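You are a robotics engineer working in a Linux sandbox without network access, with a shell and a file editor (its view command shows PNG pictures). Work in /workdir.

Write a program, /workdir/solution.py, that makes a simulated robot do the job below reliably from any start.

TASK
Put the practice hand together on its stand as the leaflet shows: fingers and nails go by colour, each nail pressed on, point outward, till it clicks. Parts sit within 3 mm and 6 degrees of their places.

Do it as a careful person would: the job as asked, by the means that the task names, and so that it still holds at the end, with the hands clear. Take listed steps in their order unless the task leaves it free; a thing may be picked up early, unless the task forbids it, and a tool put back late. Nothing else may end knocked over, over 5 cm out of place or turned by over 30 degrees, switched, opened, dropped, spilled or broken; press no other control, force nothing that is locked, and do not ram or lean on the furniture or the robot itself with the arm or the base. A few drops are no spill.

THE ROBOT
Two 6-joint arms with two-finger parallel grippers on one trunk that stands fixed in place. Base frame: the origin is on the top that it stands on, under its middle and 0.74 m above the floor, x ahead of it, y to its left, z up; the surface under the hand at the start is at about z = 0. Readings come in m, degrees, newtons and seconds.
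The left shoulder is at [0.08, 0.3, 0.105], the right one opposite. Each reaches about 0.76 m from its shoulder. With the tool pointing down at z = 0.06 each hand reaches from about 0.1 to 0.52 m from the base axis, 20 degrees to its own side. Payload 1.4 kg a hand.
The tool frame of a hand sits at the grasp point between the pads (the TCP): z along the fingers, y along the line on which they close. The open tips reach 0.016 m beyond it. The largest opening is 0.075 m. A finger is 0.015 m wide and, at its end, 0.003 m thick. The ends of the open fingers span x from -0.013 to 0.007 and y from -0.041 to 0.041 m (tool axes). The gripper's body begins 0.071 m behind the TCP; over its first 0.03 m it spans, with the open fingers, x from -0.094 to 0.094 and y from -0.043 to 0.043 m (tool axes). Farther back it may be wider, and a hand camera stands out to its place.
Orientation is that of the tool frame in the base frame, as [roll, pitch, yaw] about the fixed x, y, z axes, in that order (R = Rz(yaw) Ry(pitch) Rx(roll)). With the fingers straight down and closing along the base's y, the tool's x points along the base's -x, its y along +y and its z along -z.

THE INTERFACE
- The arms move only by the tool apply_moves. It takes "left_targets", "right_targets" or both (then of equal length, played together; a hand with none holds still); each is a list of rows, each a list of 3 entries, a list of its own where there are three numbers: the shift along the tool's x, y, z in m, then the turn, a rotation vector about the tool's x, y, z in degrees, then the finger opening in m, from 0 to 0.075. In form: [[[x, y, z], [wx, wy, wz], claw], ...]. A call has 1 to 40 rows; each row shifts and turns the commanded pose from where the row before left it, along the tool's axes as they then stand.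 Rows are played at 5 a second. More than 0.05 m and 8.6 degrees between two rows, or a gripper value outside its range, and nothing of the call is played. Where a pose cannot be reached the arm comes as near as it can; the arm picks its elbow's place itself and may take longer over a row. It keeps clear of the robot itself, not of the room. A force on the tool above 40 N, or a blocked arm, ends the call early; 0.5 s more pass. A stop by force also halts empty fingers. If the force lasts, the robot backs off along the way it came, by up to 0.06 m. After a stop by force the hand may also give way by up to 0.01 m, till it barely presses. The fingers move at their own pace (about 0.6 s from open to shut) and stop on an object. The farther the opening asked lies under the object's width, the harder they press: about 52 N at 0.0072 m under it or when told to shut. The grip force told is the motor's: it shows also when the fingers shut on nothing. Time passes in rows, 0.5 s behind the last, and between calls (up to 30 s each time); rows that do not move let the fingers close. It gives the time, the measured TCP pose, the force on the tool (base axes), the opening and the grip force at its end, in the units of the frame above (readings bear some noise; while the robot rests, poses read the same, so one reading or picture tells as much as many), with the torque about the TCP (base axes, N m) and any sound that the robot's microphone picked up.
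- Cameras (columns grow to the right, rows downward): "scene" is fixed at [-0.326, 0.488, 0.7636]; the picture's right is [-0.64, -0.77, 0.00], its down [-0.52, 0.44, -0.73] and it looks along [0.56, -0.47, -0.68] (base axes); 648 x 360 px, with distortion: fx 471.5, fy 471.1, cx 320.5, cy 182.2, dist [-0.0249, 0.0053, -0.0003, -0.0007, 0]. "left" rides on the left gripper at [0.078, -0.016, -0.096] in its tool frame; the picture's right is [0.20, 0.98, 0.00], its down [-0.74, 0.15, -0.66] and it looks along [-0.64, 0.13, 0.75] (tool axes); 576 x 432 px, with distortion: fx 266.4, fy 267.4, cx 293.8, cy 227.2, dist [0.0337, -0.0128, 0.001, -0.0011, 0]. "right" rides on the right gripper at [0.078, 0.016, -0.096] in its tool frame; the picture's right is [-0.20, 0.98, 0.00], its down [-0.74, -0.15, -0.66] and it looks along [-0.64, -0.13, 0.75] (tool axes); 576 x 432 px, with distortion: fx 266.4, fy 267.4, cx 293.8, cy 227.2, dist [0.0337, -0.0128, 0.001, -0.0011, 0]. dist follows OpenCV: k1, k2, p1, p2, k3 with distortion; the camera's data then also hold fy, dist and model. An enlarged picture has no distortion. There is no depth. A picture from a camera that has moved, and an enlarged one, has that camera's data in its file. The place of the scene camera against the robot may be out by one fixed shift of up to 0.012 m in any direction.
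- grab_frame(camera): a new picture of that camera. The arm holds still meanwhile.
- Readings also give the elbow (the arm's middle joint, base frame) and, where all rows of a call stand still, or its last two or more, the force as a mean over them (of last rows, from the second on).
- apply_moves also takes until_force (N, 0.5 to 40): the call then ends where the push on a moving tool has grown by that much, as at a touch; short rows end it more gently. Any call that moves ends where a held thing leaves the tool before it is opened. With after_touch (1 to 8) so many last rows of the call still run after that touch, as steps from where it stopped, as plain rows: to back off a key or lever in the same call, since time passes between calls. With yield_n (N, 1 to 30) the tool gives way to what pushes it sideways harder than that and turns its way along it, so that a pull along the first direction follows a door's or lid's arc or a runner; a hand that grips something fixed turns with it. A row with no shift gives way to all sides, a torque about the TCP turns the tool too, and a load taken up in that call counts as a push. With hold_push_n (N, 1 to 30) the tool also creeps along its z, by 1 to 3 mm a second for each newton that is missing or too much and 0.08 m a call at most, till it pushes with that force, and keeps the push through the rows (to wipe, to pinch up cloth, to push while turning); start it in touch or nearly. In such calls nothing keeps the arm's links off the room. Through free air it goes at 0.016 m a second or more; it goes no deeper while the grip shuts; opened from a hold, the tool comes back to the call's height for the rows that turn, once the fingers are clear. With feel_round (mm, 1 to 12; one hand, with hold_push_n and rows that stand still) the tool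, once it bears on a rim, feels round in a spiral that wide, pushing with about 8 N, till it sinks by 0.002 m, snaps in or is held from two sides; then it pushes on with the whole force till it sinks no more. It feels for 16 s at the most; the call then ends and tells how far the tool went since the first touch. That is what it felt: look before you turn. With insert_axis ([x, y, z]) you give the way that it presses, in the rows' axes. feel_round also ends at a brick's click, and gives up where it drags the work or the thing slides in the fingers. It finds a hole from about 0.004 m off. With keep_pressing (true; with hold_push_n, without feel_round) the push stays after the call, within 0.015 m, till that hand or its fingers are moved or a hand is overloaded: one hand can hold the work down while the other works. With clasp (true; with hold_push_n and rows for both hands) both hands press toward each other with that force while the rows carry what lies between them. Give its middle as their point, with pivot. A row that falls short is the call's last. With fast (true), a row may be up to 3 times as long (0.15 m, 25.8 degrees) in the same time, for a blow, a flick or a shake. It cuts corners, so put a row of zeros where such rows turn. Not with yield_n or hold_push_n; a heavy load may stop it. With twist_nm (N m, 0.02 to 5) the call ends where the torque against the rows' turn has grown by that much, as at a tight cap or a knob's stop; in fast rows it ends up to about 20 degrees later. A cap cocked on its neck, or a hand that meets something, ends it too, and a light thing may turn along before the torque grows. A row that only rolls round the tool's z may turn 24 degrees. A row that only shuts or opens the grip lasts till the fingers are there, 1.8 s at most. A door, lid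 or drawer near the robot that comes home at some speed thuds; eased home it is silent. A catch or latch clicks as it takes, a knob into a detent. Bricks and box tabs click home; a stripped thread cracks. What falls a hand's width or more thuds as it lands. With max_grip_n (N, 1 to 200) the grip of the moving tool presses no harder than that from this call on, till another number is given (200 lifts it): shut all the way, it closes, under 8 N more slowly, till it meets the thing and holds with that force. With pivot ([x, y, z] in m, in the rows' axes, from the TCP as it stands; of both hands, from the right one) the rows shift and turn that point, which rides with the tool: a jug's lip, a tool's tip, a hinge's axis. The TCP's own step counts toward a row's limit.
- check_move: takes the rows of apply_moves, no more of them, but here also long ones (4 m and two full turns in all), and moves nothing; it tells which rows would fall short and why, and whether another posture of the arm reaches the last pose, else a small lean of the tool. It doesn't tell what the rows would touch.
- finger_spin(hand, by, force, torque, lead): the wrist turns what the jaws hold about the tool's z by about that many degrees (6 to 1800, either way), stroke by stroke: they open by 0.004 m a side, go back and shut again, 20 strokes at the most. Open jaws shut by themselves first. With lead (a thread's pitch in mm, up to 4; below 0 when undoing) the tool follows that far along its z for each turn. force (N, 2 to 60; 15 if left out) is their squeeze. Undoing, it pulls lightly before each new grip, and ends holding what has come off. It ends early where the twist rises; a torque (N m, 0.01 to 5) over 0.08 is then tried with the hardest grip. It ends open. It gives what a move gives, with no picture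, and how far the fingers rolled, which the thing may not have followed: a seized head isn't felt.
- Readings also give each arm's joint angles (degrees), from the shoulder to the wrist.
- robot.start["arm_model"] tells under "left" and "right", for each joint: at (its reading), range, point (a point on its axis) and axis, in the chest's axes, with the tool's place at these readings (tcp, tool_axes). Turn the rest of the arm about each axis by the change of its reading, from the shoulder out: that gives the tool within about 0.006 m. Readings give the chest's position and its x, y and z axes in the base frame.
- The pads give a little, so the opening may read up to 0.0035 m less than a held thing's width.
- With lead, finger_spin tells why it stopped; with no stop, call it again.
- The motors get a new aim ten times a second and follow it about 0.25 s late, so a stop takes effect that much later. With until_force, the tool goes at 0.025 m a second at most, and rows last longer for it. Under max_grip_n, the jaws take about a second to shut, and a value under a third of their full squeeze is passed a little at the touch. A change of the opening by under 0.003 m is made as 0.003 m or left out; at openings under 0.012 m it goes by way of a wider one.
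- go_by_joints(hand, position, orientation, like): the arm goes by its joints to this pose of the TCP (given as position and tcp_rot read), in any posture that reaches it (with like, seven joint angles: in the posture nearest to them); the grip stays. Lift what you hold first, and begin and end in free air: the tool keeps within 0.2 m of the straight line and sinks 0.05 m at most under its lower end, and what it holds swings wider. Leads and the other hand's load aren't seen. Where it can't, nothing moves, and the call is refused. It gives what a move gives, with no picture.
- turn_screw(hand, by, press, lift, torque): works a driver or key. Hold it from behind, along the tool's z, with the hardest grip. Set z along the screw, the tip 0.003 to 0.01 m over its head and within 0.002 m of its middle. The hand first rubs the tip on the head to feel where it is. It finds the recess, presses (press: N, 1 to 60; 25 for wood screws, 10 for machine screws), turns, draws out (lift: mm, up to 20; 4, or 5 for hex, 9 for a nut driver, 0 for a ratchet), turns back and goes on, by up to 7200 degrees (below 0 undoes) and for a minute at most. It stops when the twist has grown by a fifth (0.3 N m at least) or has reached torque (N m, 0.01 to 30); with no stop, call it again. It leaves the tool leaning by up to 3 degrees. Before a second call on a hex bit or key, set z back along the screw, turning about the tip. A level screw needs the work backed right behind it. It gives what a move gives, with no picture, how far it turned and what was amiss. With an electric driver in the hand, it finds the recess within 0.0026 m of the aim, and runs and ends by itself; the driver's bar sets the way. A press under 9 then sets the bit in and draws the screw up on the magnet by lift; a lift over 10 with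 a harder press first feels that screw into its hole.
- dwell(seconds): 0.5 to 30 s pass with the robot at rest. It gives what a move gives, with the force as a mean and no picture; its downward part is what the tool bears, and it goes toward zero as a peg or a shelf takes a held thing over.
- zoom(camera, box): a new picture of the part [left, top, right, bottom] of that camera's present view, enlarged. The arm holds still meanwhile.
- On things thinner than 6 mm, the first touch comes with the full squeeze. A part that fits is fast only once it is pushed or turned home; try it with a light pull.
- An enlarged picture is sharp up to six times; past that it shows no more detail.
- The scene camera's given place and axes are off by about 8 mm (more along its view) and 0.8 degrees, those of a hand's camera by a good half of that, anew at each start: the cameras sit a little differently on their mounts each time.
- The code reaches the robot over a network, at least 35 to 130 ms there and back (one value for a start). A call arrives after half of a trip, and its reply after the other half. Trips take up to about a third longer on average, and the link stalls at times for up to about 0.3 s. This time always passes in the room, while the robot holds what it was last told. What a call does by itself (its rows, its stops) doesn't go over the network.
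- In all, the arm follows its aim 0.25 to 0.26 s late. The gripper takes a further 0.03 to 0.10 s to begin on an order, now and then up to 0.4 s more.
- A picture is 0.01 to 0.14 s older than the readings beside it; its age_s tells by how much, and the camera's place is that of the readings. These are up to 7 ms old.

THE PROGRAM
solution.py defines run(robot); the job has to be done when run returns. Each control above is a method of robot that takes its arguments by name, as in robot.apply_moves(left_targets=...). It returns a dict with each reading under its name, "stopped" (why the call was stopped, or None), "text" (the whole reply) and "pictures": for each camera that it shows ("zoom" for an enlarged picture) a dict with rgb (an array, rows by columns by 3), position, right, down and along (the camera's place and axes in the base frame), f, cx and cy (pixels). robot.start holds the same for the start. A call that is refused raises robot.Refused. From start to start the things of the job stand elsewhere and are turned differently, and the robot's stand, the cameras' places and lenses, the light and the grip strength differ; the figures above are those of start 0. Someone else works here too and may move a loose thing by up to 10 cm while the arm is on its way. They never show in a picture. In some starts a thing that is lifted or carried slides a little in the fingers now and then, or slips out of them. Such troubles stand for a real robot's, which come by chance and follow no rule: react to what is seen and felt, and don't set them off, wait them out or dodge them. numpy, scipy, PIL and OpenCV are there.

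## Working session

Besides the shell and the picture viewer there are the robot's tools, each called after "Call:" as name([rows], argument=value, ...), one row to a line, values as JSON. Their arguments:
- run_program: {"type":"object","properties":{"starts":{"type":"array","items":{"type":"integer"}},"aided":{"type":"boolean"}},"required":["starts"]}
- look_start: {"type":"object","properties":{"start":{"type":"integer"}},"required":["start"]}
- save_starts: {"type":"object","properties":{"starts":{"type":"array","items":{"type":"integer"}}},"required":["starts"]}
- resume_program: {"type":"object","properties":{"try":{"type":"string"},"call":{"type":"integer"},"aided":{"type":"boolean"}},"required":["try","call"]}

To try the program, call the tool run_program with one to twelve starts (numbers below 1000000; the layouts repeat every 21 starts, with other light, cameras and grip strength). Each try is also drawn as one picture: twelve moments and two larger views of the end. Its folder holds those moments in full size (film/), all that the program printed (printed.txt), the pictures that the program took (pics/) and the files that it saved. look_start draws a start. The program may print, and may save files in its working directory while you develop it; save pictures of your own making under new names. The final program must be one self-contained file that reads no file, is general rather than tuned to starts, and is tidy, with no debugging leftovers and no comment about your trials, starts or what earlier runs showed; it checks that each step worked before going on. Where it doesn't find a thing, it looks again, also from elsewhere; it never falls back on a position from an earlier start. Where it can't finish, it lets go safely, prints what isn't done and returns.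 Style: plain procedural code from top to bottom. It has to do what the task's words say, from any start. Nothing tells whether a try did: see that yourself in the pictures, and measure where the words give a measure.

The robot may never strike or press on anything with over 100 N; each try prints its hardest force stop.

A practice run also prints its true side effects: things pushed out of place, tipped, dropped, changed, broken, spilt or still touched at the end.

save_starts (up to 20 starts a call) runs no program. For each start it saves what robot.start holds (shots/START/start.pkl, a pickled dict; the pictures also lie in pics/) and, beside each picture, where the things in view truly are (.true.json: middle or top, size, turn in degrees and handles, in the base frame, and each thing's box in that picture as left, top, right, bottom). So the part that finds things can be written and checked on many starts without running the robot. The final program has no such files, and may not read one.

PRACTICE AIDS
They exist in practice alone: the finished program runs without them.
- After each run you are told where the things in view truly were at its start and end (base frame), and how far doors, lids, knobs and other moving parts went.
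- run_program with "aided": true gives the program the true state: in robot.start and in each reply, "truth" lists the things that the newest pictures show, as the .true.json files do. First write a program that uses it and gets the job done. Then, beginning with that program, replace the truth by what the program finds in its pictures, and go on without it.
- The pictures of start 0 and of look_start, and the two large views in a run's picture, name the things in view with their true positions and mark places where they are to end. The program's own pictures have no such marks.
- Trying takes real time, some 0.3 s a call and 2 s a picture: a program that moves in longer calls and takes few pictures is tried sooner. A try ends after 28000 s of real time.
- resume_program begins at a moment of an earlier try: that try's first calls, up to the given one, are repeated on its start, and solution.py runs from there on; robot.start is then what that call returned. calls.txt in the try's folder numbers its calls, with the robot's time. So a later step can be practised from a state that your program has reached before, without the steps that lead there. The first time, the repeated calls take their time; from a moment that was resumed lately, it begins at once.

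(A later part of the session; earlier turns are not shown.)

```bash
cd /workdir && cat src/70_room.py src/75_finding.py src/80_planning.py
```

```text
# ---------------------------------------------------------------- room to move

MAP_CORNER = np.array([-0.3, -0.9])
MAP_SIZE = np.array([1.3, 1.7])
FINE, COARSE = 2 * MM, 10 * MM
TRAVEL_GAP = 0.018
UNKNOWN_HEIGHT = 0.27


def cells_of(points, cell):
    """The map cells under points, as a pair of index arrays."""
    index = ((points[..., :2] - MAP_CORNER) / cell).astype(np.int32)
    return tuple(np.clip(index[..., axis], 0, round(MAP_SIZE[axis] / cell) - 1) for axis in (X, Y))


def map_points(cell):
    """The middles of all map cells, on the table."""
    xs, ys = (MAP_CORNER[axis] + (np.arange(round(MAP_SIZE[axis] / cell)) + 0.5) * cell for axis in (X, Y))
    return np.stack(np.broadcast_arrays(xs[:, None], ys, 0.0), -1)


def disc(radius):
    """Squared distances from the middle, in cells, and which of them lie within a radius."""
    steps = np.arange(-int(radius), int(radius) + 1)
    squares = steps[:, None] ** 2 + steps ** 2
    return squares, (squares <= radius ** 2).astype(np.uint8)


def height_map(job, ignored):
    """How high the known things stand over each fine cell."""
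    points = map_points(FINE)
    heights = np.zeros(points.shape[:2], np.float32)
    for body in job.bodies:
        if body.shape is None or body.pose is None or body.hand or any(body is other for other in ignored):
            continue
        for faces, corners in zip(body.shape.solids, body.shape.parts):
            rows, columns = cells_of(carry(body.pose, corners), FINE)
            patch = np.s_[rows.min():rows.max() + 1, columns.min():columns.max() + 1]
            planes = faces @ inverse(body.pose)
            levels = -(points[patch] @ planes[:, :3].T + planes[:, 3]) / (planes[:, Z] + 1e-9)
            top, bottom = levels[..., planes[:, Z] > -1e-9].min(-1), levels[..., planes[:, Z] <= -1e-9].max(-1)
            heights[patch] = np.maximum(heights[patch], np.where(top >= bottom, top, 0))
    return heights


def survey_room(job, ignored=()):
    """Height maps that the jaws, the gripper's body and the middles of the links have to stay above.

    The wary ones keep more distance from tall things.
    """
    heights = np.maximum(height_map(job, ignored), np.where(job.known, 0, UNKNOWN_HEIGHT).astype(np.float32))
    step = round(COARSE / FINE)
    squares, reach = disc(LINK_RADIUS / COARSE)
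    bulge = np.sqrt(np.maximum(LINK_RADIUS ** 2 - squares * COARSE ** 2, 0))
    jaws = cv2.dilate(heights, disc(1)[1])
    room = Record(heights=heights, jaws=np.where(jaws > 0, jaws, -3 * MM), body=[], links=[])
    for level in (heights, np.maximum(heights, cv2.dilate(heights * (heights > 0.04), disc(0.02 / FINE)[1]))):
        room.body.append(cv2.dilate(level, disc(4)[1]) + 3 * MM)
        coarse = level.reshape(len(level) // step, step, -1, step).max((1, 3))
        room.links.append(grey_dilation(coarse, footprint=reach, structure=bulge))
    return room


def arm_balls(arm, q):
    """Middles of balls that cover an arm at read joint angles, and its tool's pose.

    Of the balls, the first three lie next to the shoulder and the last three cover the gripper.
    """
    shoulder, elbow, _, neck, tool = true_links(arm, q)
    balls = [carry(shoulder, [(0, 0, z) for z in np.linspace(0, UPPER_ARM, 7)]),
             carry(elbow, [(x, 0, FOREARM[1]) for x in np.linspace(0.03, FOREARM[0], 5)]),
             carry(neck, [(-0.03, 0, 0.03), (0, 0, 0), (0.04, 0, 0)]),
             carry(tool, [(-0.06, 0, -0.08), (0.07, 0, -0.095), (-0.02, 0, -0.045)])]
    return np.concatenate(balls, -2), tool


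def clearance(room, arm, q, opening, cargo=None, wide=False):
    """How far an arm at read joint angles (n x 6) stays from things and itself: plainly, and warily (2 x n).

    Cargo is points in the tool frame. With wide, the jaws keep as far away as the gripper's body.
    """
    balls, tool = arm_balls(arm, q)
    jaws = jaw_points(opening) if cargo is None else np.vstack([jaw_points(opening), cargo])
    tests = [(balls[:, 3:-3], room.links, COARSE), (carry(tool, GRIPPER_POINTS), room.body, FINE),
             (carry(tool, jaws), room.body if wide else [room.jaws] * 2, FINE)]
    tests = [(points[..., Z], maps, cells_of(points, cell)) for points, maps, cell in tests]
    gaps = np.min([[(levels - heights[cells]).min(-1) for heights in maps] for levels, maps, cells in tests], 0)
    from_upper_arm = length(balls[:, -3:, None] - balls[:, None, :5]).min((1, 2)) - 1.8 * LINK_RADIUS
    from_other_shoulder = length((balls - arm.foot * (1, -1, 1))[..., :2]).min(-1) - 2.7 * LINK_RADIUS
    return np.minimum(gaps, np.minimum(from_upper_arm, from_other_shoulder))


def other_arm(job, arm):
    return next(each for each in job.arms if each is not arm)


def travel_gaps(job, room, arm, q):
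    """How far an arm at read joint angles (n x 6) stays from things and from the other arm (2 x n)."""
    other = other_arm(job, arm)
    apart = length(arm_balls(arm, q)[0][:, :, None] - arm_balls(other, other.q)[0]).min((1, 2)) - 2.6 * LINK_RADIUS
    cargo = None if arm.load is None else carry(arm.load.pose, arm.load.shape.points)
    return np.minimum(apart, clearance(room, arm, q, max(arm.opening, arm.grip), cargo, True))


def plan_travel(job, arm, goal):
    """Read joint angles to sweep through, so as to reach a goal without touching anything; or None."""
    room, ends = survey_room(job), np.array([arm.q, goal])
    end_tips, end_gaps = links(arm.base, ends)[-1][:, :3, 3], travel_gaps(job, room, arm, ends)

    def open_way(start, end):
        """The gap may shrink toward the two ends of the whole way, as far as it is small there."""
        q = np.linspace(start, end, int(np.abs(end - start).max() / (1.5 * DEG)) + 3)
        away = length(links(arm.base, q)[-1][:, None, :3, 3] - end_tips)
        needed = np.minimum((end_gaps[..., None, :] + 0.15 * away).min(-1) - 2 * MM, TRAVEL_GAP)
        needed[1] = np.where(((away < 0.08) & (end_gaps[1] < end_gaps[0])).any(-1), -1, needed[1])
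        return bool((travel_gaps(job, room, arm, q) > needed).all())

    if open_way(*ends):
        return [goal]
    count = 1000
    stops = arm.q + job.random.choice([0, 0, 0.25, 0.5, 0.75, 1, 1], (count, 1)) * (goal - arm.q)
    stops += job.random.uniform(0, 1, (count, 1)) ** 2 * (0, 1, 1, 1, 0, 0) * (PERCH - stops)
    stops += job.random.normal(0, 12 * DEG, (count, 6)) * job.random.uniform(0, 1.5, (count, 1))
    stops = stops[(joint_room(stops) > 0) & (travel_gaps(job, room, arm, stops)[0] > TRAVEL_GAP)]
    trees = [[[end]] for end in ends]
    for stop in stops[np.argsort(effort(stops - arm.q) + effort(stops - goal))[:400]]:
        joins = []
        for tree in trees:
            nearest = sorted(tree[1:], key=lambda way: effort(way[-1] - stop))[:2]
            joins.append(next((way for way in tree[:1] + nearest if open_way(way[-1], stop)), None))
            tree += [joins[-1] + [stop]] if joins[-1] else []
        if all(joins):
            return joins[0][1:] + [stop] + joins[1][::-1]
    return None


def effort(turns):
    return length(turns * (1, 1.5, 1, 0.6, 0.5, 0.3))


def pass_through(job, arm, stops):
    if arm.adrift:
        renew_aim(job, arm)
    follow(job, arm, np.vstack([sweep(arm, start, end) for start, end in zip([arm.q] + stops, stops)]))


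def travel(job, arm, goal):
    """Go to read joint angles through free air."""
    stops = plan_travel(job, arm, goal)
    if stops is None:
        raise Setback(f"the {arm.side} arm finds no free way")
    pass_through(job, arm, stops)


def park(job, arm):
    """Draw an arm up and turn it a little outward, away from the other arm's work."""
    rest = PERCH + (np.sign(arm.foot[Y]) * 25 * DEG, 0, 0, 0, 0, 0)
    if arm.load is None and np.abs(arm.q - rest).max() > 3 * DEG:
        travel(job, arm, rest)


def take_vantage(job, arm, points, distance, used=(), steepness=50 * DEG):
    """Go to where an arm's camera sees points from about a distance and from none of the used directions."""
    count, middle, room = 3000, points.mean(0), survey_room(job)
    turns, tilts, leans, across, up, away = job.random.uniform(
        (-np.pi, -1, -0.8, -0.4, -0.6, 0.8), (np.pi, 0.6, 0.8, 0.4, -0.25, 1.6), (count, 6)).T
    axes = spin(Z, turns) @ DOWN @ spin(Y, tilts) @ spin(X, leans)
    sights = unit(np.c_[across, up, np.ones(count)]) * (away * distance)[:, None]
    tools = shift(*(middle - carry(axes @ arm.camera.pose, sights[:, None])[:, 0]).T) @ axes
    q = readings_for(arm, tools)
    usable = joint_room(q) > 0
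    usable[usable] = travel_gaps(job, room, arm, q[usable])[1] > 0.03
    q, away, eyes = q[usable], away[usable], (tools[usable] @ arm.camera.pose)[:, :3, 3]
    directions = unit(eyes - middle)
    costs = 0.3 * effort(q - arm.q) + 2 * np.abs(away - 1) + 2 * np.abs(np.arcsin(directions[:, Z]) - steepness)
    costs += sum(3 * np.exp(-(length(directions - direction) / 0.6) ** 2) for direction in used)
    for k in np.argsort(costs)[:30]:
        stops = in_sight(job, eyes[k], middle + [(0, 0, 0.03)], [arm.jaws]).all() and plan_travel(job, arm, q[k])
        if stops:
            pass_through(job, arm, stops)
            return directions[k]
    return None


# ---------------------------------------------------------------- finding things

NAIL_AT_REST = shift(z=5.9 * MM) @ spin(X, -24 * DEG)


def rests_of(body):
    """The ways in which a thing can lie on a level top."""
    if body.kind == "nail":
        rolled = [shift(z=height * MM) @ spin(Y, side * roll * DEG)
                  for height, roll in ((5, 42), (6.2, 170)) for side in (-1, 1)]
        return [NAIL_AT_REST, shift(z=TAB_DEPTH * MM)] + rolled
    return [np.eye(4)]


def floors_under(job, point):
    """The heights of the level tops that a thing round a point may lie on."""
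    floors = [0.0]
    for body, height, border in ((job.stand, PLATE_TOP, 0.015), (job.holder, HOLDER_TOP, 0.015)):
        if body.pose is not None:
            outside = (np.abs(carry(inverse(body.pose), [point])[0]) - body.shape.corners.max(0))[:2].max()
            floors = floors * bool(outside > -border) + [height * MM] * bool(outside < border)
    return floors


def resting_poses(job, body, point, turn):
    """The poses in which a thing can lie over a point with its y axis turned by an angle."""
    floors = floors_under(job, point) if body.parent else [0.0]
    rests = [raised(rest, floor) for floor in floors for rest in rests_of(body)]
    if body.kind == "nail" and HOLDER_TOP * MM in floors:
        rests.append(shift(z=POST_TOP * MM))
    return shift(*point[:2]) @ spin(Z, turn) @ np.array(rests)


def settle(job, body):
    """Take in that a thing which was seen in its seat, or lying on a top, is borne by it."""
    if body.seated:
        learn(job, body.parent, body, body.seat, HANDLING[body.kind].fit)
        return
    rests = resting_poses(job, body, body.pose[:3, 3], heading(body.pose))
    tilt = 5 if body.kind == "nail" else 0.2
    misses = length((step_between(body.pose, rests) / spread(1, 1, 4, 8 + tilt, 8 + tilt, 1))[:, 2:5])
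    if misses.min() < 1:
        learn(job, job.trunk, body, rests[misses.argmin()], certainty(np.inf, np.inf, 0.2 + tilt / 10, tilt, tilt, np.inf))


def try_guesses(job, view, body, guesses, spreads):
    """Fit each guess at a body's pose to a view, and add the fit's quality to its score."""
    for guess in guesses:
        assume(job, body, guess.pose, spreads)
        expected, _, prior = sighting(job, view.camera, body)
        fit = fit_outline(job, view, body, expected, prior)
        if fit:
            guess.pose = view.pose @ fit.pose
            guess.score += fit.quality - 0.005 * fit.surprise ** 2
    guesses.sort(key=lambda guess: -guess.score)


# ---------------------------------------------------------------- choosing grasps
# Few grasps reach both where a part lies and its seat. Where none does, the part is put down on a
# free spot and taken anew, by either hand. Costs count in such steps.

STANDOFF = 0.06
PAD = np.array([1.1, 0, 9.5]) * MM
# By kind: the part's width, its weight and the jaws' squeeze in N; how far it is lifted, how high it
# hovers before it is seated, how far it may then be rolled, the point of it that goes in first,
# and how closely its seat holds it.
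HANDLING = {
    "palm": Record(width=0.046, weight=1.4, squeeze=30, rise=0.03, hover=0.0235, roll=6 * DEG, key=(0, 0, 0),
                   fit=certainty(0.6, 0.6, 0.15, 0.15, 0.15, 1)),
    "finger": Record(width=0.017, weight=0.1, squeeze=30, rise=0.03, hover=0.025, roll=16 * DEG, key=(0, 0, 0),
                     fit=certainty(0.7, 0.7, 0.15, 0.3, 0.5, np.inf)),
    "nail": Record(width=0.015, weight=0.0, squeeze=50, rise=0.024, hover=0.0093, roll=4 * DEG,
                   key=(0, TAB_MIDDLE * MM, -TAB_DEPTH * MM), fit=certainty(0.5, 0.7, 2, 3, 3, 4))}


def opening_for(width):
    return 1.28 * width + 7 * MM


def jaw_poses(turns, tilts, leans, width):
    """Tool poses round a thing of some width at the origin, with the jaws' lowest corner level with it.

    A tilt is about the closing line and lifts the camera; a lean is across it and lifts one jaw.
    """
    depth = 6 * MM * (np.cos(tilts) + np.abs(np.sin(tilts)))
    height = np.abs(np.sin(leans)) * width / 2
    return shift(z=height) @ spin(Z, turns) @ spin(X, leans) @ shift(z=depth) @ DOWN @ spin(Y, tilts) @ shift(*-PAD)


def grasps_of(body):
    """Tool poses in a part's frame that take it across its width, and what each costs for its lean."""
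    if body.kind == "palm":
        places, most_tilt, most_lean = (-45, -54, -62), 36, 0
    elif body.kind == "finger":
        places, most_tilt, most_lean = (0.55 * SLOT_PLACES[body.colour] + 3,), 36, 32
    else:
        places, most_tilt, most_lean = (-2.5,), 54, 32
    places, turns, tilts, leans = combinations(places, (-90, 90), np.arange(-most_tilt, most_tilt + 1, 9),
                                               np.arange(-most_lean, most_lean + 1, 8))
    floors = np.minimum(0.6 - 0.2 * np.abs(leans), -0.8) - np.abs(tilts) / 45 if body.kind == "nail" else 2.5
    tools = shift(0, places * MM, floors * MM) @ jaw_poses(turns * DEG, tilts * DEG, leans * DEG, HANDLING[body.kind].width)
    gripper = carry(tools, np.vstack([jaw_points(HANDLING[body.kind].width + 5 * MM), GRIPPER_POINTS]))
    fits = (gap_to_solids(body.shape.solids, gripper) > 0).all(-1) | (body.kind != "palm")
    return Record(tools=tools[fits], costs=((leans / 16) ** 2 * 0.6 + np.abs(places - places[0]) / 60)[fits])


def strain(room, arm, body, tools, reserve=0.0):
    """What it costs an arm to work on a part at tool poses: endless where it is out of reach or blocked."""
    flat, handling = tools.reshape(-1, 4, 4), HANDLING[body.kind]
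    q = readings_for(arm, np.stack([flat, raised(flat, handling.rise)]))
    spare = joint_room(q).min(0) + reserve
    gaps, opening = np.full((2, len(flat)), -1.0), arm.gape if arm.load is body else opening_for(handling.width)
    for index in np.array_split(np.flatnonzero(spare > 0), len(flat) // 4000 + 1):
        gaps[:, index] = clearance(room, arm, q[0, index], opening) + reserve / DEG * MM
    costs = np.exp(-np.abs(spare) / (3 * DEG)) + 0.5 * np.exp(-np.abs(gaps[0]) / (1.5 * MM)) + (gaps[1] < 0)
    costs += 0.3 * ((np.arcsin(flat[:, Z, X]) - 8 * DEG) / (40 * DEG)) ** 4
    return np.where(gaps[0] > 0, costs, np.inf).reshape(tools.shape[:-2])


def seat_of(body):
    return place_of(body.parent) @ body.seat


def seats_for(body):
    """The seat on the parent, also rolled a little either way, and what each roll costs."""
    handling, shares = HANDLING[body.kind], np.linspace(-1, 1, 5)
    key = shift(*handling.key)
    return body.seat @ key @ spin(Y, shares * handling.roll) @ inverse(key), 1.2 * shares ** 2


def seat_costs(room, arm, body, grasps, reserve=0.0):
    """What it costs an arm to seat a part that it holds by any of some grasps (seats x grasps)."""
    seats, costs = seats_for(body)
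    tools = (place_of(body.parent) @ seats)[:, None] @ grasps
    tilts, leans = np.arcsin(grasps[:, Z, X]), np.arcsin(grasps[:, Z, Y])
    fussiness = 1.2 if body.kind == "nail" else 0.3
    costs = costs[:, None] + fussiness * (((tilts - 5 * DEG) / (28 * DEG)) ** 2 + (leans / (20 * DEG)) ** 4)
    blind = grasps[:, Y, X] * (-1 if body.kind == "palm" else 1) > 0
    return costs + 0.4 * blind + strain(room, arm, body, tools, reserve)


def family_of(job, body):
    """A body and all that sits on it."""
    return [body] + [each for part in job.parts if part.parent is body and part.seated for each in family_of(job, part)]


def free_spots(job, room, body, count):
    """Poses in which a part could lie on bare table, well away from all else."""
    crowded = cv2.dilate(((room.heights > 0) | ~job.table).astype(np.uint8), disc(0.016 / FINE)[1])
    crowded |= cv2.distanceTransform((room.heights < 0.04).astype(np.uint8), cv2.DIST_L2, 5) * FINE < 0.07
    places = map_points(FINE)[crowded == 0]
    places = places[np.min([length(places - arm.foot) for arm in job.arms], 0) < 0.55]
    places = places[job.random.integers(len(places), size=6 * count)]
    spots = shift(*places.T) @ spin(Z, job.random.uniform(-np.pi, np.pi, len(places))) @ rests_of(body)[0]
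    return spots[~crowded[cells_of(carry(spots, body.shape.points), FINE)].any(-1)][:count]


def plan_for(job, body):
    """What it costs to finish a part from each grasp of each arm, and from each of some free spots."""
    grasps, family = grasps_of(body), family_of(job, body)
    room, seat_room = survey_room(job, family), survey_room(job, family + [body.parent] * (body.kind == "nail"))
    spots = free_spots(job, room, body, 60000 // len(grasps.tools))[:600]
    held = np.array([seat_costs(seat_room, arm, body, grasps.tools).min(0) for arm in job.arms])
    at_spots = np.stack([strain(room, arm, body, spots[:, None] @ grasps.tools) for arm in job.arms], 1)
    for _ in range(3):
        lying = np.sort((at_spots + grasps.costs + held).reshape(len(spots), -1), 1)[:, :2].mean(1) + 1
        held = np.minimum(held, (at_spots + lying[:, None, None]).min(0))
    return Record(room=room, seat_room=seat_room, grasps=grasps.tools, spots=spots, held=held + grasps.costs, lying=lying)


def pick_costs(job, plan, body, poses):
    """What it costs to finish a part that lies at poses (... x 4 x 4), by each arm and grasp (... x 2 x grasps)."""
    return np.stack([strain(plan.room, arm, body, poses[..., None, :, :] @ plan.grasps) for arm in job.arms], -2) + plan.held


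def best_hold(job, body):
    """The arm and the grasp that work best on a part at its seat."""
    grasps, room = grasps_of(body), survey_room(job, family_of(job, body) + [body.parent] * (body.kind == "nail"))
    costs = np.array([seat_costs(room, arm, body, grasps.tools, JOINT_RESERVE / 2)[2] + grasps.costs for arm in job.arms])
    return cheapest(job, costs, grasps.tools)


def cheapest(job, costs, grasps):
    """The arm and grasp with the least cost; after setbacks, chance has a growing say."""
    costs = costs + 0.3 * job.setbacks * job.random.uniform(size=costs.shape)
    which, grasp = np.unravel_index(costs.argmin(), costs.shape)
    if not np.isfinite(costs[which, grasp]):
        raise Setback("neither arm can reach")
    return job.arms[which], grasps[grasp]
```

```bash
cd /workdir && cat src/85_handling.py src/86_helping.py
```

```text
# ---------------------------------------------------------------- handling

def reaches(arm, tool):
    return joint_room(readings_for(arm, tool)) > -JOINT_RESERVE / 2


def above(arm, tool, height):
    """A pose straight above a tool pose, or one drawn back from there where the arm cannot reach that."""
    ways = [raised(tool @ shift(z=-share * height), (1 - 0.7 * share) * height) for share in (0, 0.35, 0.7, 1)]
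    return next((way for way in ways if reaches(arm, way)), tool)


def come_over(job, arm, body, tool):
    """Travel to above a tool pose for a part."""
    park(job, other_arm(job, arm))
    low = above(arm, tool, HANDLING[body.kind].rise)
    travel(job, arm, path_through(arm, [above(arm, low, 0.025)])[0])


def rise(job, arm, height):
    glide(job, arm, above(arm, tool_pose(arm), height), 0.008)


def expect(job, arm, body):
    """Look at a thing that the next move depends on, if it should show."""
    if len(marks_in_view(job, arm.camera, body).points) >= 12 and not look_at(job, arm.camera, body):
        body.seen = False
        raise Setback(f"the {body.name} is not where it was")


def check_load(job, arm):
    """Measure how a part lies in the jaws, where it may have slid or swung. If that fails, it is to be put down."""
    body = arm.load
    for slide in (1, 4):
        loosen(job, body, slide * spread(0.8, 0.05, 0.8, 0.6, 3, 0.3), PAD)
        if look_at(job, arm.camera, body, least_match=0.6 + 0.025 * slide):
            return True
    arm.misses += 50
    return False


def shut_on(job, arm, body, least, most, squeeze):
    """Shut the jaws on a part, and see that they stop within a range of openings."""
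    arm.gape = arm.grip
    set_opening(job, arm, 0.0, squeeze)
    say('shut', arm.opening * 1000, tr(body))
    if not least < arm.opening < most:
        body.seen = False
        raise Setback(f"the jaws missed the {body.name}")
    arm.width, arm.misses, body.seated = arm.opening, 0, False
    attach(job, body, arm, spread(0.8, 0.5, 0.8, 6, 3, 3))


def square_up(body, site):
    """Take in that the pads have turned and shifted a part until a site of it lies evenly between them."""
    across = (body.pose @ site)[:3, Y]
    turn = np.cross(across, (0, np.sign(across[Y]), 0))
    body.pose = nudged(shift(*PAD), np.r_[0, 0, 0, turn]) @ shift(*-PAD) @ body.pose
    body.pose = shift(y=-(body.pose @ site)[Y, 3]) @ body.pose


def take_hold(job, arm, body, width):
    """Take a part across its middle, where it is about so wide."""
    shut_on(job, arm, body, 0.7 * width - 2 * MM, width + 4 * MM, HANDLING[body.kind].squeeze)
    middle = carry(inverse(body.pose), [PAD])[0] * (0, 1, 0) + middle_of(body) * (0, 0, 1)
    body.pose = shift(y=-carry(body.pose, [middle])[0, Y]) @ body.pose
    if body.kind == "palm":
        square_up(body, shift(*middle) @ spin(Z, np.pi / 2))
        body.shape = palm_shape(arm.opening / MM)


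def reach_down(job, arm, body, grasp, opening, short):
    """Bring the jaws by eye to a pose in a part's frame. Over a short last stretch they may touch it."""
    arm.grip = opening
    come_over(job, arm, body, body.pose @ grasp)
    expect(job, arm, body)
    glide(job, arm, above(arm, body.pose @ grasp, HANDLING[body.kind].rise))
    look_at(job, arm.camera, body)
    glide(job, arm, raised(body.pose @ grasp, short + MM), 0.006)
    home_in(job, arm, PAD, carry(body.pose @ grasp, [PAD])[0], 0.5 * MM if short or body.kind == "nail" else MM, short)
    if short:
        sink(job, arm, short)


def pick(job, arm, body, grasp, width):
    reach_down(job, arm, body, grasp, opening_for(width), 0)
    take_hold(job, arm, body, width)
    rise(job, arm, HANDLING[body.kind].rise)
    check_load(job, arm)


def let_go(job, arm):
    """Open the jaws, rise clear of the part and see how it lies."""
    body = arm.load
    set_opening(job, arm, min(arm.width + (0.02 if body.kind == "palm" else 0.009), arm.gape))
    detach(job, arm, np.zeros(6))
    loosen(job, body, spread(1, 1, 2, 4, 4, 3), spot_at(arm, PAD))
    review(job, arm, body)


def review(job, arm, body):
    """Rise clear of a part that was worked on, and look at it."""
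    rise(job, arm, HANDLING[body.kind].rise)
    set_opening(job, arm, max(arm.grip, 0.05))
    body.seen = look_at(job, arm.camera, body)
    if body.seen:
        body.seated = in_seat(body)
        say('review', body.name, mmdeg(offset_of(body)), toff(body))
        settle(job, body)


def put_down(job, arm, spot):
    body = arm.load
    come_over(job, arm, body, spot @ inverse(body.pose))
    check_load(job, arm)
    glide(job, arm, raised(spot @ inverse(body.pose), 0.01))
    glide(job, arm, spot @ inverse(body.pose), 0.003, free=False)
    let_go(job, arm)


def lower_load(job, arm):
    """Set the load down on whatever lies straight below it."""
    points = np.vstack([corners_of(arm.load), carry(tool_pose(arm), jaw_points(arm.opening))])
    drop = (points[:, Z] - survey_room(job).jaws[cells_of(points, FINE)]).min() - 3 * MM
    rise(job, arm, -drop)
    let_go(job, arm)


def share_in_view(job, arm, q, body):
    """What share of a body's marks, the sharp ones counting most, an arm's camera would see at joint angles."""
    present, arm.q = arm.q, q
    line = marks_in_view(job, arm.camera, body)
    arm.q = present
    return np.sum(line.noise ** -2.0) / sum(part.count * part.noise ** -2 for part in body.shape.marks)


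def approach_seat(job, arm, seat):
    """Come over a seat, on the way looking at its parent from a place where the load does not hide it."""
    body = arm.load
    park(job, other_arm(job, arm))
    loosen(job, body.parent, spread(0.7, 0.7, 0, 0, 0, 0.4))
    steps = job.random.uniform(-1, 1, (400, 6)) * spread(110, 110, 20, 15, 15, 20) * np.linspace(0, 1, 400)[:, None] ** 0.6
    q = readings_for(arm, raised(nudged(place_of(body.parent) @ seat @ inverse(body.pose), steps), 0.05))
    usable = joint_room(q) > 0
    usable[usable] = travel_gaps(job, survey_room(job), arm, q[usable])[0] > 0.012
    tried = np.flatnonzero(usable)[::usable.sum() // 50 + 1]
    if len(tried):
        shares = np.array([share_in_view(job, arm, q[k], body.parent) for k in tried])
        best = tried[np.argmax(np.sqrt(np.minimum(shares, 0.5)) - 2 * length(steps[tried, :3]) - 0.2 * length(steps[tried, 3:]))]
        say('peek', body.name, '%.2f' % shares[0], 'best %.0f' % (1000 * length(steps[best, :3])), '%.2f' % shares[tried == best][0])
        travel(job, arm, q[best])
        expect(job, arm, body.parent)
    come_over(job, arm, body, place_of(body.parent) @ seat @ inverse(body.pose))


def aim_at_seat(job, arm, seat):
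    """Bring the held part from above its parent to just over a seat on it, by eye."""
    body = arm.load
    handling = HANDLING[body.kind]

    def goal():
        return place_of(body.parent) @ seat

    glide(job, arm, raised(goal() @ inverse(body.pose), handling.rise))
    if not check_load(job, arm):
        raise Setback(f"the {body.name} has shifted in the jaws")
    look_at(job, arm.camera, body.parent)
    glide(job, arm, raised(goal() @ inverse(body.pose), handling.hover + MM), 0.006)
    for again in (True, False):
        key, drop = carry(body.pose, [handling.key])[0], 3.5 * MM
        home_in(job, arm, key, carry(raised(goal(), handling.hover - drop), [handling.key])[0], 0.25 * MM, drop)
        if again:
            look_at(job, arm.camera, body.parent)
    return key


def offset_of(body):
    """How far a part is shifted and turned from its seat, in the seat's axes."""
    key = shift(*HANDLING[body.kind].key)
    return step_between(key, inverse(seat_of(body)) @ place_of(body) @ key)


def in_seat(body):
    if body.parent is None or body.parent.pose is None or body.hand:
        return False
    offset = offset_of(body)
    return length(offset[:2]) < 4 * MM and offset[Z] < 6.5 * MM and length(offset[3:5]) < 14 * DEG


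def set_in(job, arm, seat):
    """Lower the held palm onto its pins, or the held finger into its socket; where it sticks, try a little aside."""
    body = arm.load
    inward = 0.7 * (body.kind == "finger")
    for across, along in ((0, 0), (0, -1.8), (0, 1.8), (1.8, 0), (-1.8, 0), (0, -3.6)):
        key = aim_at_seat(job, arm, seat @ shift(across * MM, (along - inward) * MM))
        sink(job, arm, 8 * MM)
        glide(job, arm, raised(place_of(body.parent) @ seat @ inverse(body.pose), -MM), 0.003, free=False)
        press(job, arm, key, (3, 6))
        if body.kind == "finger":
            loosen(job, body, spread(1, 0.1, 1, 1, 5, 1), PAD)
            look_at(job, arm.camera, body)
        say('set in', across, along, mmdeg(offset_of(body)), toff(body))
        if offset_of(body)[Z] < 8 * MM:
            let_go(job, arm)
            return
        loosen(job, body.parent, spread(1, 1, 0, 0, 0, 0.5))
        glide(job, arm, raised(place_of(body.parent) @ seat @ inverse(body.pose), HANDLING[body.kind].rise), 0.006, free=False)
    raise Setback(f"the {body.name} did not go in")


def press_on(job, arm, seat):
    """Press the held nail's tab into its finger's slot, trying a little to each side if it stands on the rim."""
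    body = arm.load
    for across, along in ((0, 0), (0, 0), (0.7, 0), (-0.7, 0), (0, 0.8), (0, -0.8)):
        key = aim_at_seat(job, arm, shift(across * MM, along * MM) @ seat)
        sink(job, arm, offset_of(body)[Z] - TAB_DEPTH * MM + MM)
        say('before', mmdeg(offset_of(body)), toff(body))
        body.clicked, moved = press(job, arm, key, (3, 6, 10, 14, 18, 22))
        say('pressed', across, along, body.clicked, moved * 1000, mmdeg(offset_of(body)), toff(body))
        if body.clicked or (length(offset_of(body)[:2]) < 2 * MM and offset_of(body)[Z] < 3.5 * MM):
            let_go(job, arm)
            return
        loosen(job, body.parent, spread(0.2, 0.2, 0.1, 0.3, 0.3, 0.5))
    raise Setback(f"the {body.name} did not go in")


def press_home(job, body):
    """Push a nail that stands in its slot down with the jaws' ends until it clicks."""
    arm, grasp = best_hold(job, body)
    reach_down(job, arm, body, raised(grasp, 7 * MM), 6 * MM, 3 * MM)
    body.clicked, _ = press(job, arm, TIP, range(4, 37, 4))
    loosen(job, body, spread(0.5, 0.5, 3, 3, 3, 1))
    loosen(job, body.parent, spread(0.2, 0.2, 0.1, 0.3, 0.3, 1))
    review(job, arm, body)


def straighten(job, body):
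    """Swivel a finger in its socket until it points the way it should."""
    arm, grasp = best_hold(job, body)
    reach_down(job, arm, body, grasp, opening_for(HANDLING["finger"].width), 0)
    look_at(job, arm.camera, body.parent)
    take_hold(job, arm, body, HANDLING["finger"].width)
    check_load(job, arm)
    glide(job, arm, seat_of(body) @ inverse(body.pose), 0.003, free=False)
    home_in(job, arm, PAD, carry(seat_of(body) @ inverse(body.pose), [PAD])[0], 0.5 * MM)
    let_go(job, arm)


def deliver(job, plan, arm):
    """Seat the held part, or else put it down where a better grasp can take it."""
    body = arm.load
    grasp = inverse(body.pose)
    seating = seat_costs(plan.seat_room, arm, body, grasp[None], JOINT_RESERVE / 2)[:, 0]
    resting = strain(plan.room, arm, body, plan.spots @ grasp, JOINT_RESERVE / 2) + np.minimum(plan.lying, 50 * length(plan.spots[:, :3, 3]))
    resting += 2 * length(plan.spots[:, :3, 3] - place_of(body)[:3, 3])
    say('deliver', euler(grasp), 'seat', seating.min().round(1), 'rest', resting.min().round(1), plan.spots[resting.argmin(), :2, 3] * 1000)
    if not np.isfinite(min(seating.min(), resting.min())):
        lower_load(job, arm)
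    elif resting.min() < seating.min() + 2 * arm.misses:
        put_down(job, arm, plan.spots[resting.argmin()])
    else:
        seat = seats_for(body)[0][seating.argmin()]
        arm.misses += 1
        approach_seat(job, arm, seat)
        (press_on if body.kind == "nail" else set_in)(job, arm, seat)


# ---------------------------------------------------------------- parts that lie badly

def turn_over(job, plan, body):
    """Pick up a nail that lies on its back by its tab, and hand it to the other arm, which takes it as usual."""
    turns, tilts, leans = combinations((-90, 90), np.arange(-27, 28, 9), (-8, 0, 8))
    pinches = shift(0, TAB_MIDDLE * MM, -MM) @ spin(Y, np.pi) @ jaw_poses(turns * DEG, tilts * DEG, leans * DEG, 0.01)
    costs = np.array([strain(plan.room, arm, body, body.pose @ pinches) for arm in job.arms])
    giver, pinch = cheapest(job, costs + (tilts / 20) ** 2 + (leans / 16) ** 2, pinches)
    pick(job, giver, body, pinch, TAB_WIDTH * MM)
    hand_over(job, plan, giver)


def meeting(job, plan, giver, taker):
    """Where a held nail can change hands, low over the table, and the grasp by which it is then taken."""
    body, count = giver.load, 30000
    places = job.random.uniform((0.2, -0.12, 0.04), (0.5, 0.12, 0.12), (count, 3))
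    poses = nudged(shift(*places.T), np.c_[0 * places, Rotation.random(count, random_state=job.random).as_rotvec()])
    q = readings_for(giver, poses @ np.array([inverse(body.pose), inverse(body.pose) @ shift(z=-STANDOFF)])[:, None])
    usable = joint_room(q).min(0) > 6 * DEG
    usable[usable] = clearance(plan.room, giver, q[0, usable], 0.01, wide=True)[1] > 0.025
    poses = poses[usable]
    facing = (body.pose @ plan.grasps)[:, Z, Z]
    suits = (facing < np.cos(125 * DEG)) & (np.abs(plan.grasps[:, Z, Y]) < 0.01)
    grasps, costs = plan.grasps[suits], plan.held[job.arms.index(taker)][suits] + 2 * facing[suits]
    q = readings_for(taker, poses[:, None] @ np.array([grasps, grasps @ shift(z=-STANDOFF)])[:, None])
    usable = joint_room(q).min(0) > 6 * DEG
    usable[usable] = clearance(plan.room, taker, q[0, usable], 0.025, wide=True)[1] > 0.025
    costs = np.where(usable, costs + 25 * poses[:, None, Z, 3], np.inf)
    if not np.isfinite(costs).any():
        raise Setback("the hands cannot meet")
    pose, grasp = np.unravel_index(costs.argmin(), costs.shape)
    return poses[pose], grasps[grasp]


def hand_over(job, plan, giver):
    body, taker = giver.load, other_arm(job, giver)
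    pose, grasp = meeting(job, plan, giver, taker)
    travel(job, giver, readings_for(giver, pose @ inverse(body.pose)))
    check_load(job, giver)
    taker.grip = opening_for(HANDLING["nail"].width)
    travel(job, taker, readings_for(taker, place_of(body) @ grasp @ shift(z=-STANDOFF)))
    for back in (0.025, 0.001):
        expect(job, taker, body)
        glide(job, taker, place_of(body) @ grasp @ shift(z=-back), 0.006)
    look_at(job, taker.camera, body)
    home_in(job, taker, PAD, carry(place_of(body) @ grasp, [PAD])[0], 0.5 * MM)
    take_hold(job, taker, body, HANDLING["nail"].width)
    giver.load = None
    set_opening(job, giver, opening_for(TAB_WIDTH * MM))
    glide(job, giver, tool_pose(giver) @ shift(z=-STANDOFF), 0.006)
    check_load(job, taker)


PINCH_DROP = 0.013


def pinch_sites(body):
    """Frames in a part, with y across two of its sides that face away from each other, and its width at each."""
    if body.kind == "palm":
        sites = [shift(x * MM, y * MM, 12 * MM) @ spin(Z, (angle + 90) * DEG) for x, y, angle, _ in PALM_PINCHES]
        widths = np.array(PALM_PINCHES)[:, 3] * MM
    else:
        turns = [spin(Z, np.pi / 2), spin(X, np.pi / 2)] + [np.eye(4)] * (body.kind == "nail")
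        sites = [shift(*middle_of(body) * (0, along, 1)) @ turn for along in (0.6, 1, 1.4) for turn in turns]
        widths = np.ptp(carry(inverse(np.array(sites)), body.shape.corners)[..., Y], axis=1)
    return np.array([site @ spin(Z, turn) for site in sites for turn in (0, np.pi)]), np.repeat(widths, 2)


def gap_to_part(body, points):
    """How far points lie outside a part, where the palm's sockets and their slots count as outside."""
    gaps = gap_to_solids(body.shape.solids, points)
    for colour in COLOURS if body.kind == "palm" else ():
        x, y, _ = np.moveaxis(carry(inverse(seat_on_palm(colour)), points), -1, 0)
        gaps = np.max([gaps, SOCKET_RADIUS * MM - np.hypot(x, y), np.minimum(SOCKET_MOUTH * MM / 2 - np.abs(x), y)], 0)
    return gaps


def pinch_merits(room, arm, body, tools, widths, openings, slants):
    """The least of the margins by which pinches can be made, in mm or degrees; tools are in the part's frame."""
    q = readings_for(arm, np.array([body.pose, raised(body.pose, PINCH_DROP)])[:, None, None] @ tools)
    merits = joint_room(q).min(0) / DEG - 100
    usable = merits > -100
    tools, widths, openings, slants = tools[usable], (widths + 0 * slants)[usable], openings[usable], slants[usable]
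    bites = carry(tools, PAD + np.multiply.outer(widths / 2 - 2.5 * MM, [(0, -1, 0), (0, 1, 0)]))
    openings = np.array([openings, widths / np.cos(slants) + 7 * MM])
    jaws = carry(tools, jaw_points(openings))
    higher_tip = np.max([carry(body.pose, jaw)[..., Z].min(-1) for jaw in np.split(jaws[0], 2, 1)], 0)
    margins = np.array([merits[usable] + 100, clearance(room, arm, q[0, usable], openings[0])[0] / MM + 1,
                        gap_to_part(body, jaws).min((0, 2)) / MM, 0.5 - gap_to_part(body, bites).max(-1) / MM,
                        (0.8 * corners_of(body)[:, Z].max() - higher_tip) / MM, np.where(widths < 0.01, 5.5, 3.5) - slants / (10 * DEG)])
    merits[usable] = -np.log(np.exp(-np.maximum(margins, -80)).sum(0))
    return merits


def best_pinch(job, room, arm, body):
    """Search every site for its best pinch, by keeping the better ones of many and varying them."""
    sites, widths = (each[:, None] for each in pinch_sites(body))
    low, high = np.array([(-10 * MM, -6 * MM, -0.8, -0.8, -np.pi, 7 * MM), (10 * MM, 6 * MM, 0.8, 0.8, np.pi, 16 * MM)])
    trials = job.random.uniform(low, high, (len(sites), 1500, 6))
    for share in np.geomspace(0.15, 0.01, 12):
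        along, up, turns, leans, tilts, spare = np.moveaxis(trials, -1, 0)
        slants = np.hypot(turns, leans)
        openings = np.minimum(widths / np.cos(slants) + spare, WIDE_OPEN)
        tools = sites @ shift(along, 0, up) @ spin(Z, turns) @ spin(X, leans) @ spin(Y, tilts + np.pi) @ shift(*-PAD)
        merits = pinch_merits(room, arm, body, tools, widths, openings, slants)
        kept = np.take_along_axis(trials, np.argsort(-merits)[:, :12, None], 1)
        steps = job.random.normal(0, share, (len(sites), 240, 6)) * np.minimum(high - low, 1.2)
        trials = np.hstack([kept, np.clip(np.repeat(kept, 20, 1) + steps, low, high)])
    best = np.unravel_index(merits.argmax(), merits.shape)
    return Record(arm=arm, merit=merits[best], site=sites[best[0], 0], grasp=tools[best], opening=openings[best])


def pinch(job, plan, body):
    """Pick up a part that no usual grasp reaches by any piece of it, just to put it down elsewhere."""
    best = max((best_pinch(job, plan.room, arm, body) for arm in job.arms), key=lambda each: each.merit)
    say('pinch', best.arm.side, 'merit %.1f opening %.0f' % (best.merit, best.opening * 1000), euler(best.grasp), carry(best.grasp, [PAD]) * 1000)
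    if best.merit < -1:
        raise Setback(f"the {body.name} is out of reach")
    arm = best.arm
    reach_down(job, arm, body, best.grasp, best.opening, PINCH_DROP)
    press(job, arm, TIP, (0.5,))
    say('down', mmdeg(step_between(body.pose @ best.grasp, tool_pose(arm))), tr(body))
    if spot_at(arm, PAD)[Z] - carry(body.pose @ best.grasp, [PAD])[0, Z] > 4 * MM:
        raise Setback(f"the jaws stand on the {body.name}")
    shut_on(job, arm, body, 2 * MM, best.opening, 50)
    square_up(body, best.site)
    arm.misses = 50
    rise(job, arm, HANDLING[body.kind].rise)
    check_load(job, arm)
    say('lifted', tr(body), best.arm.opening * 1000)
```

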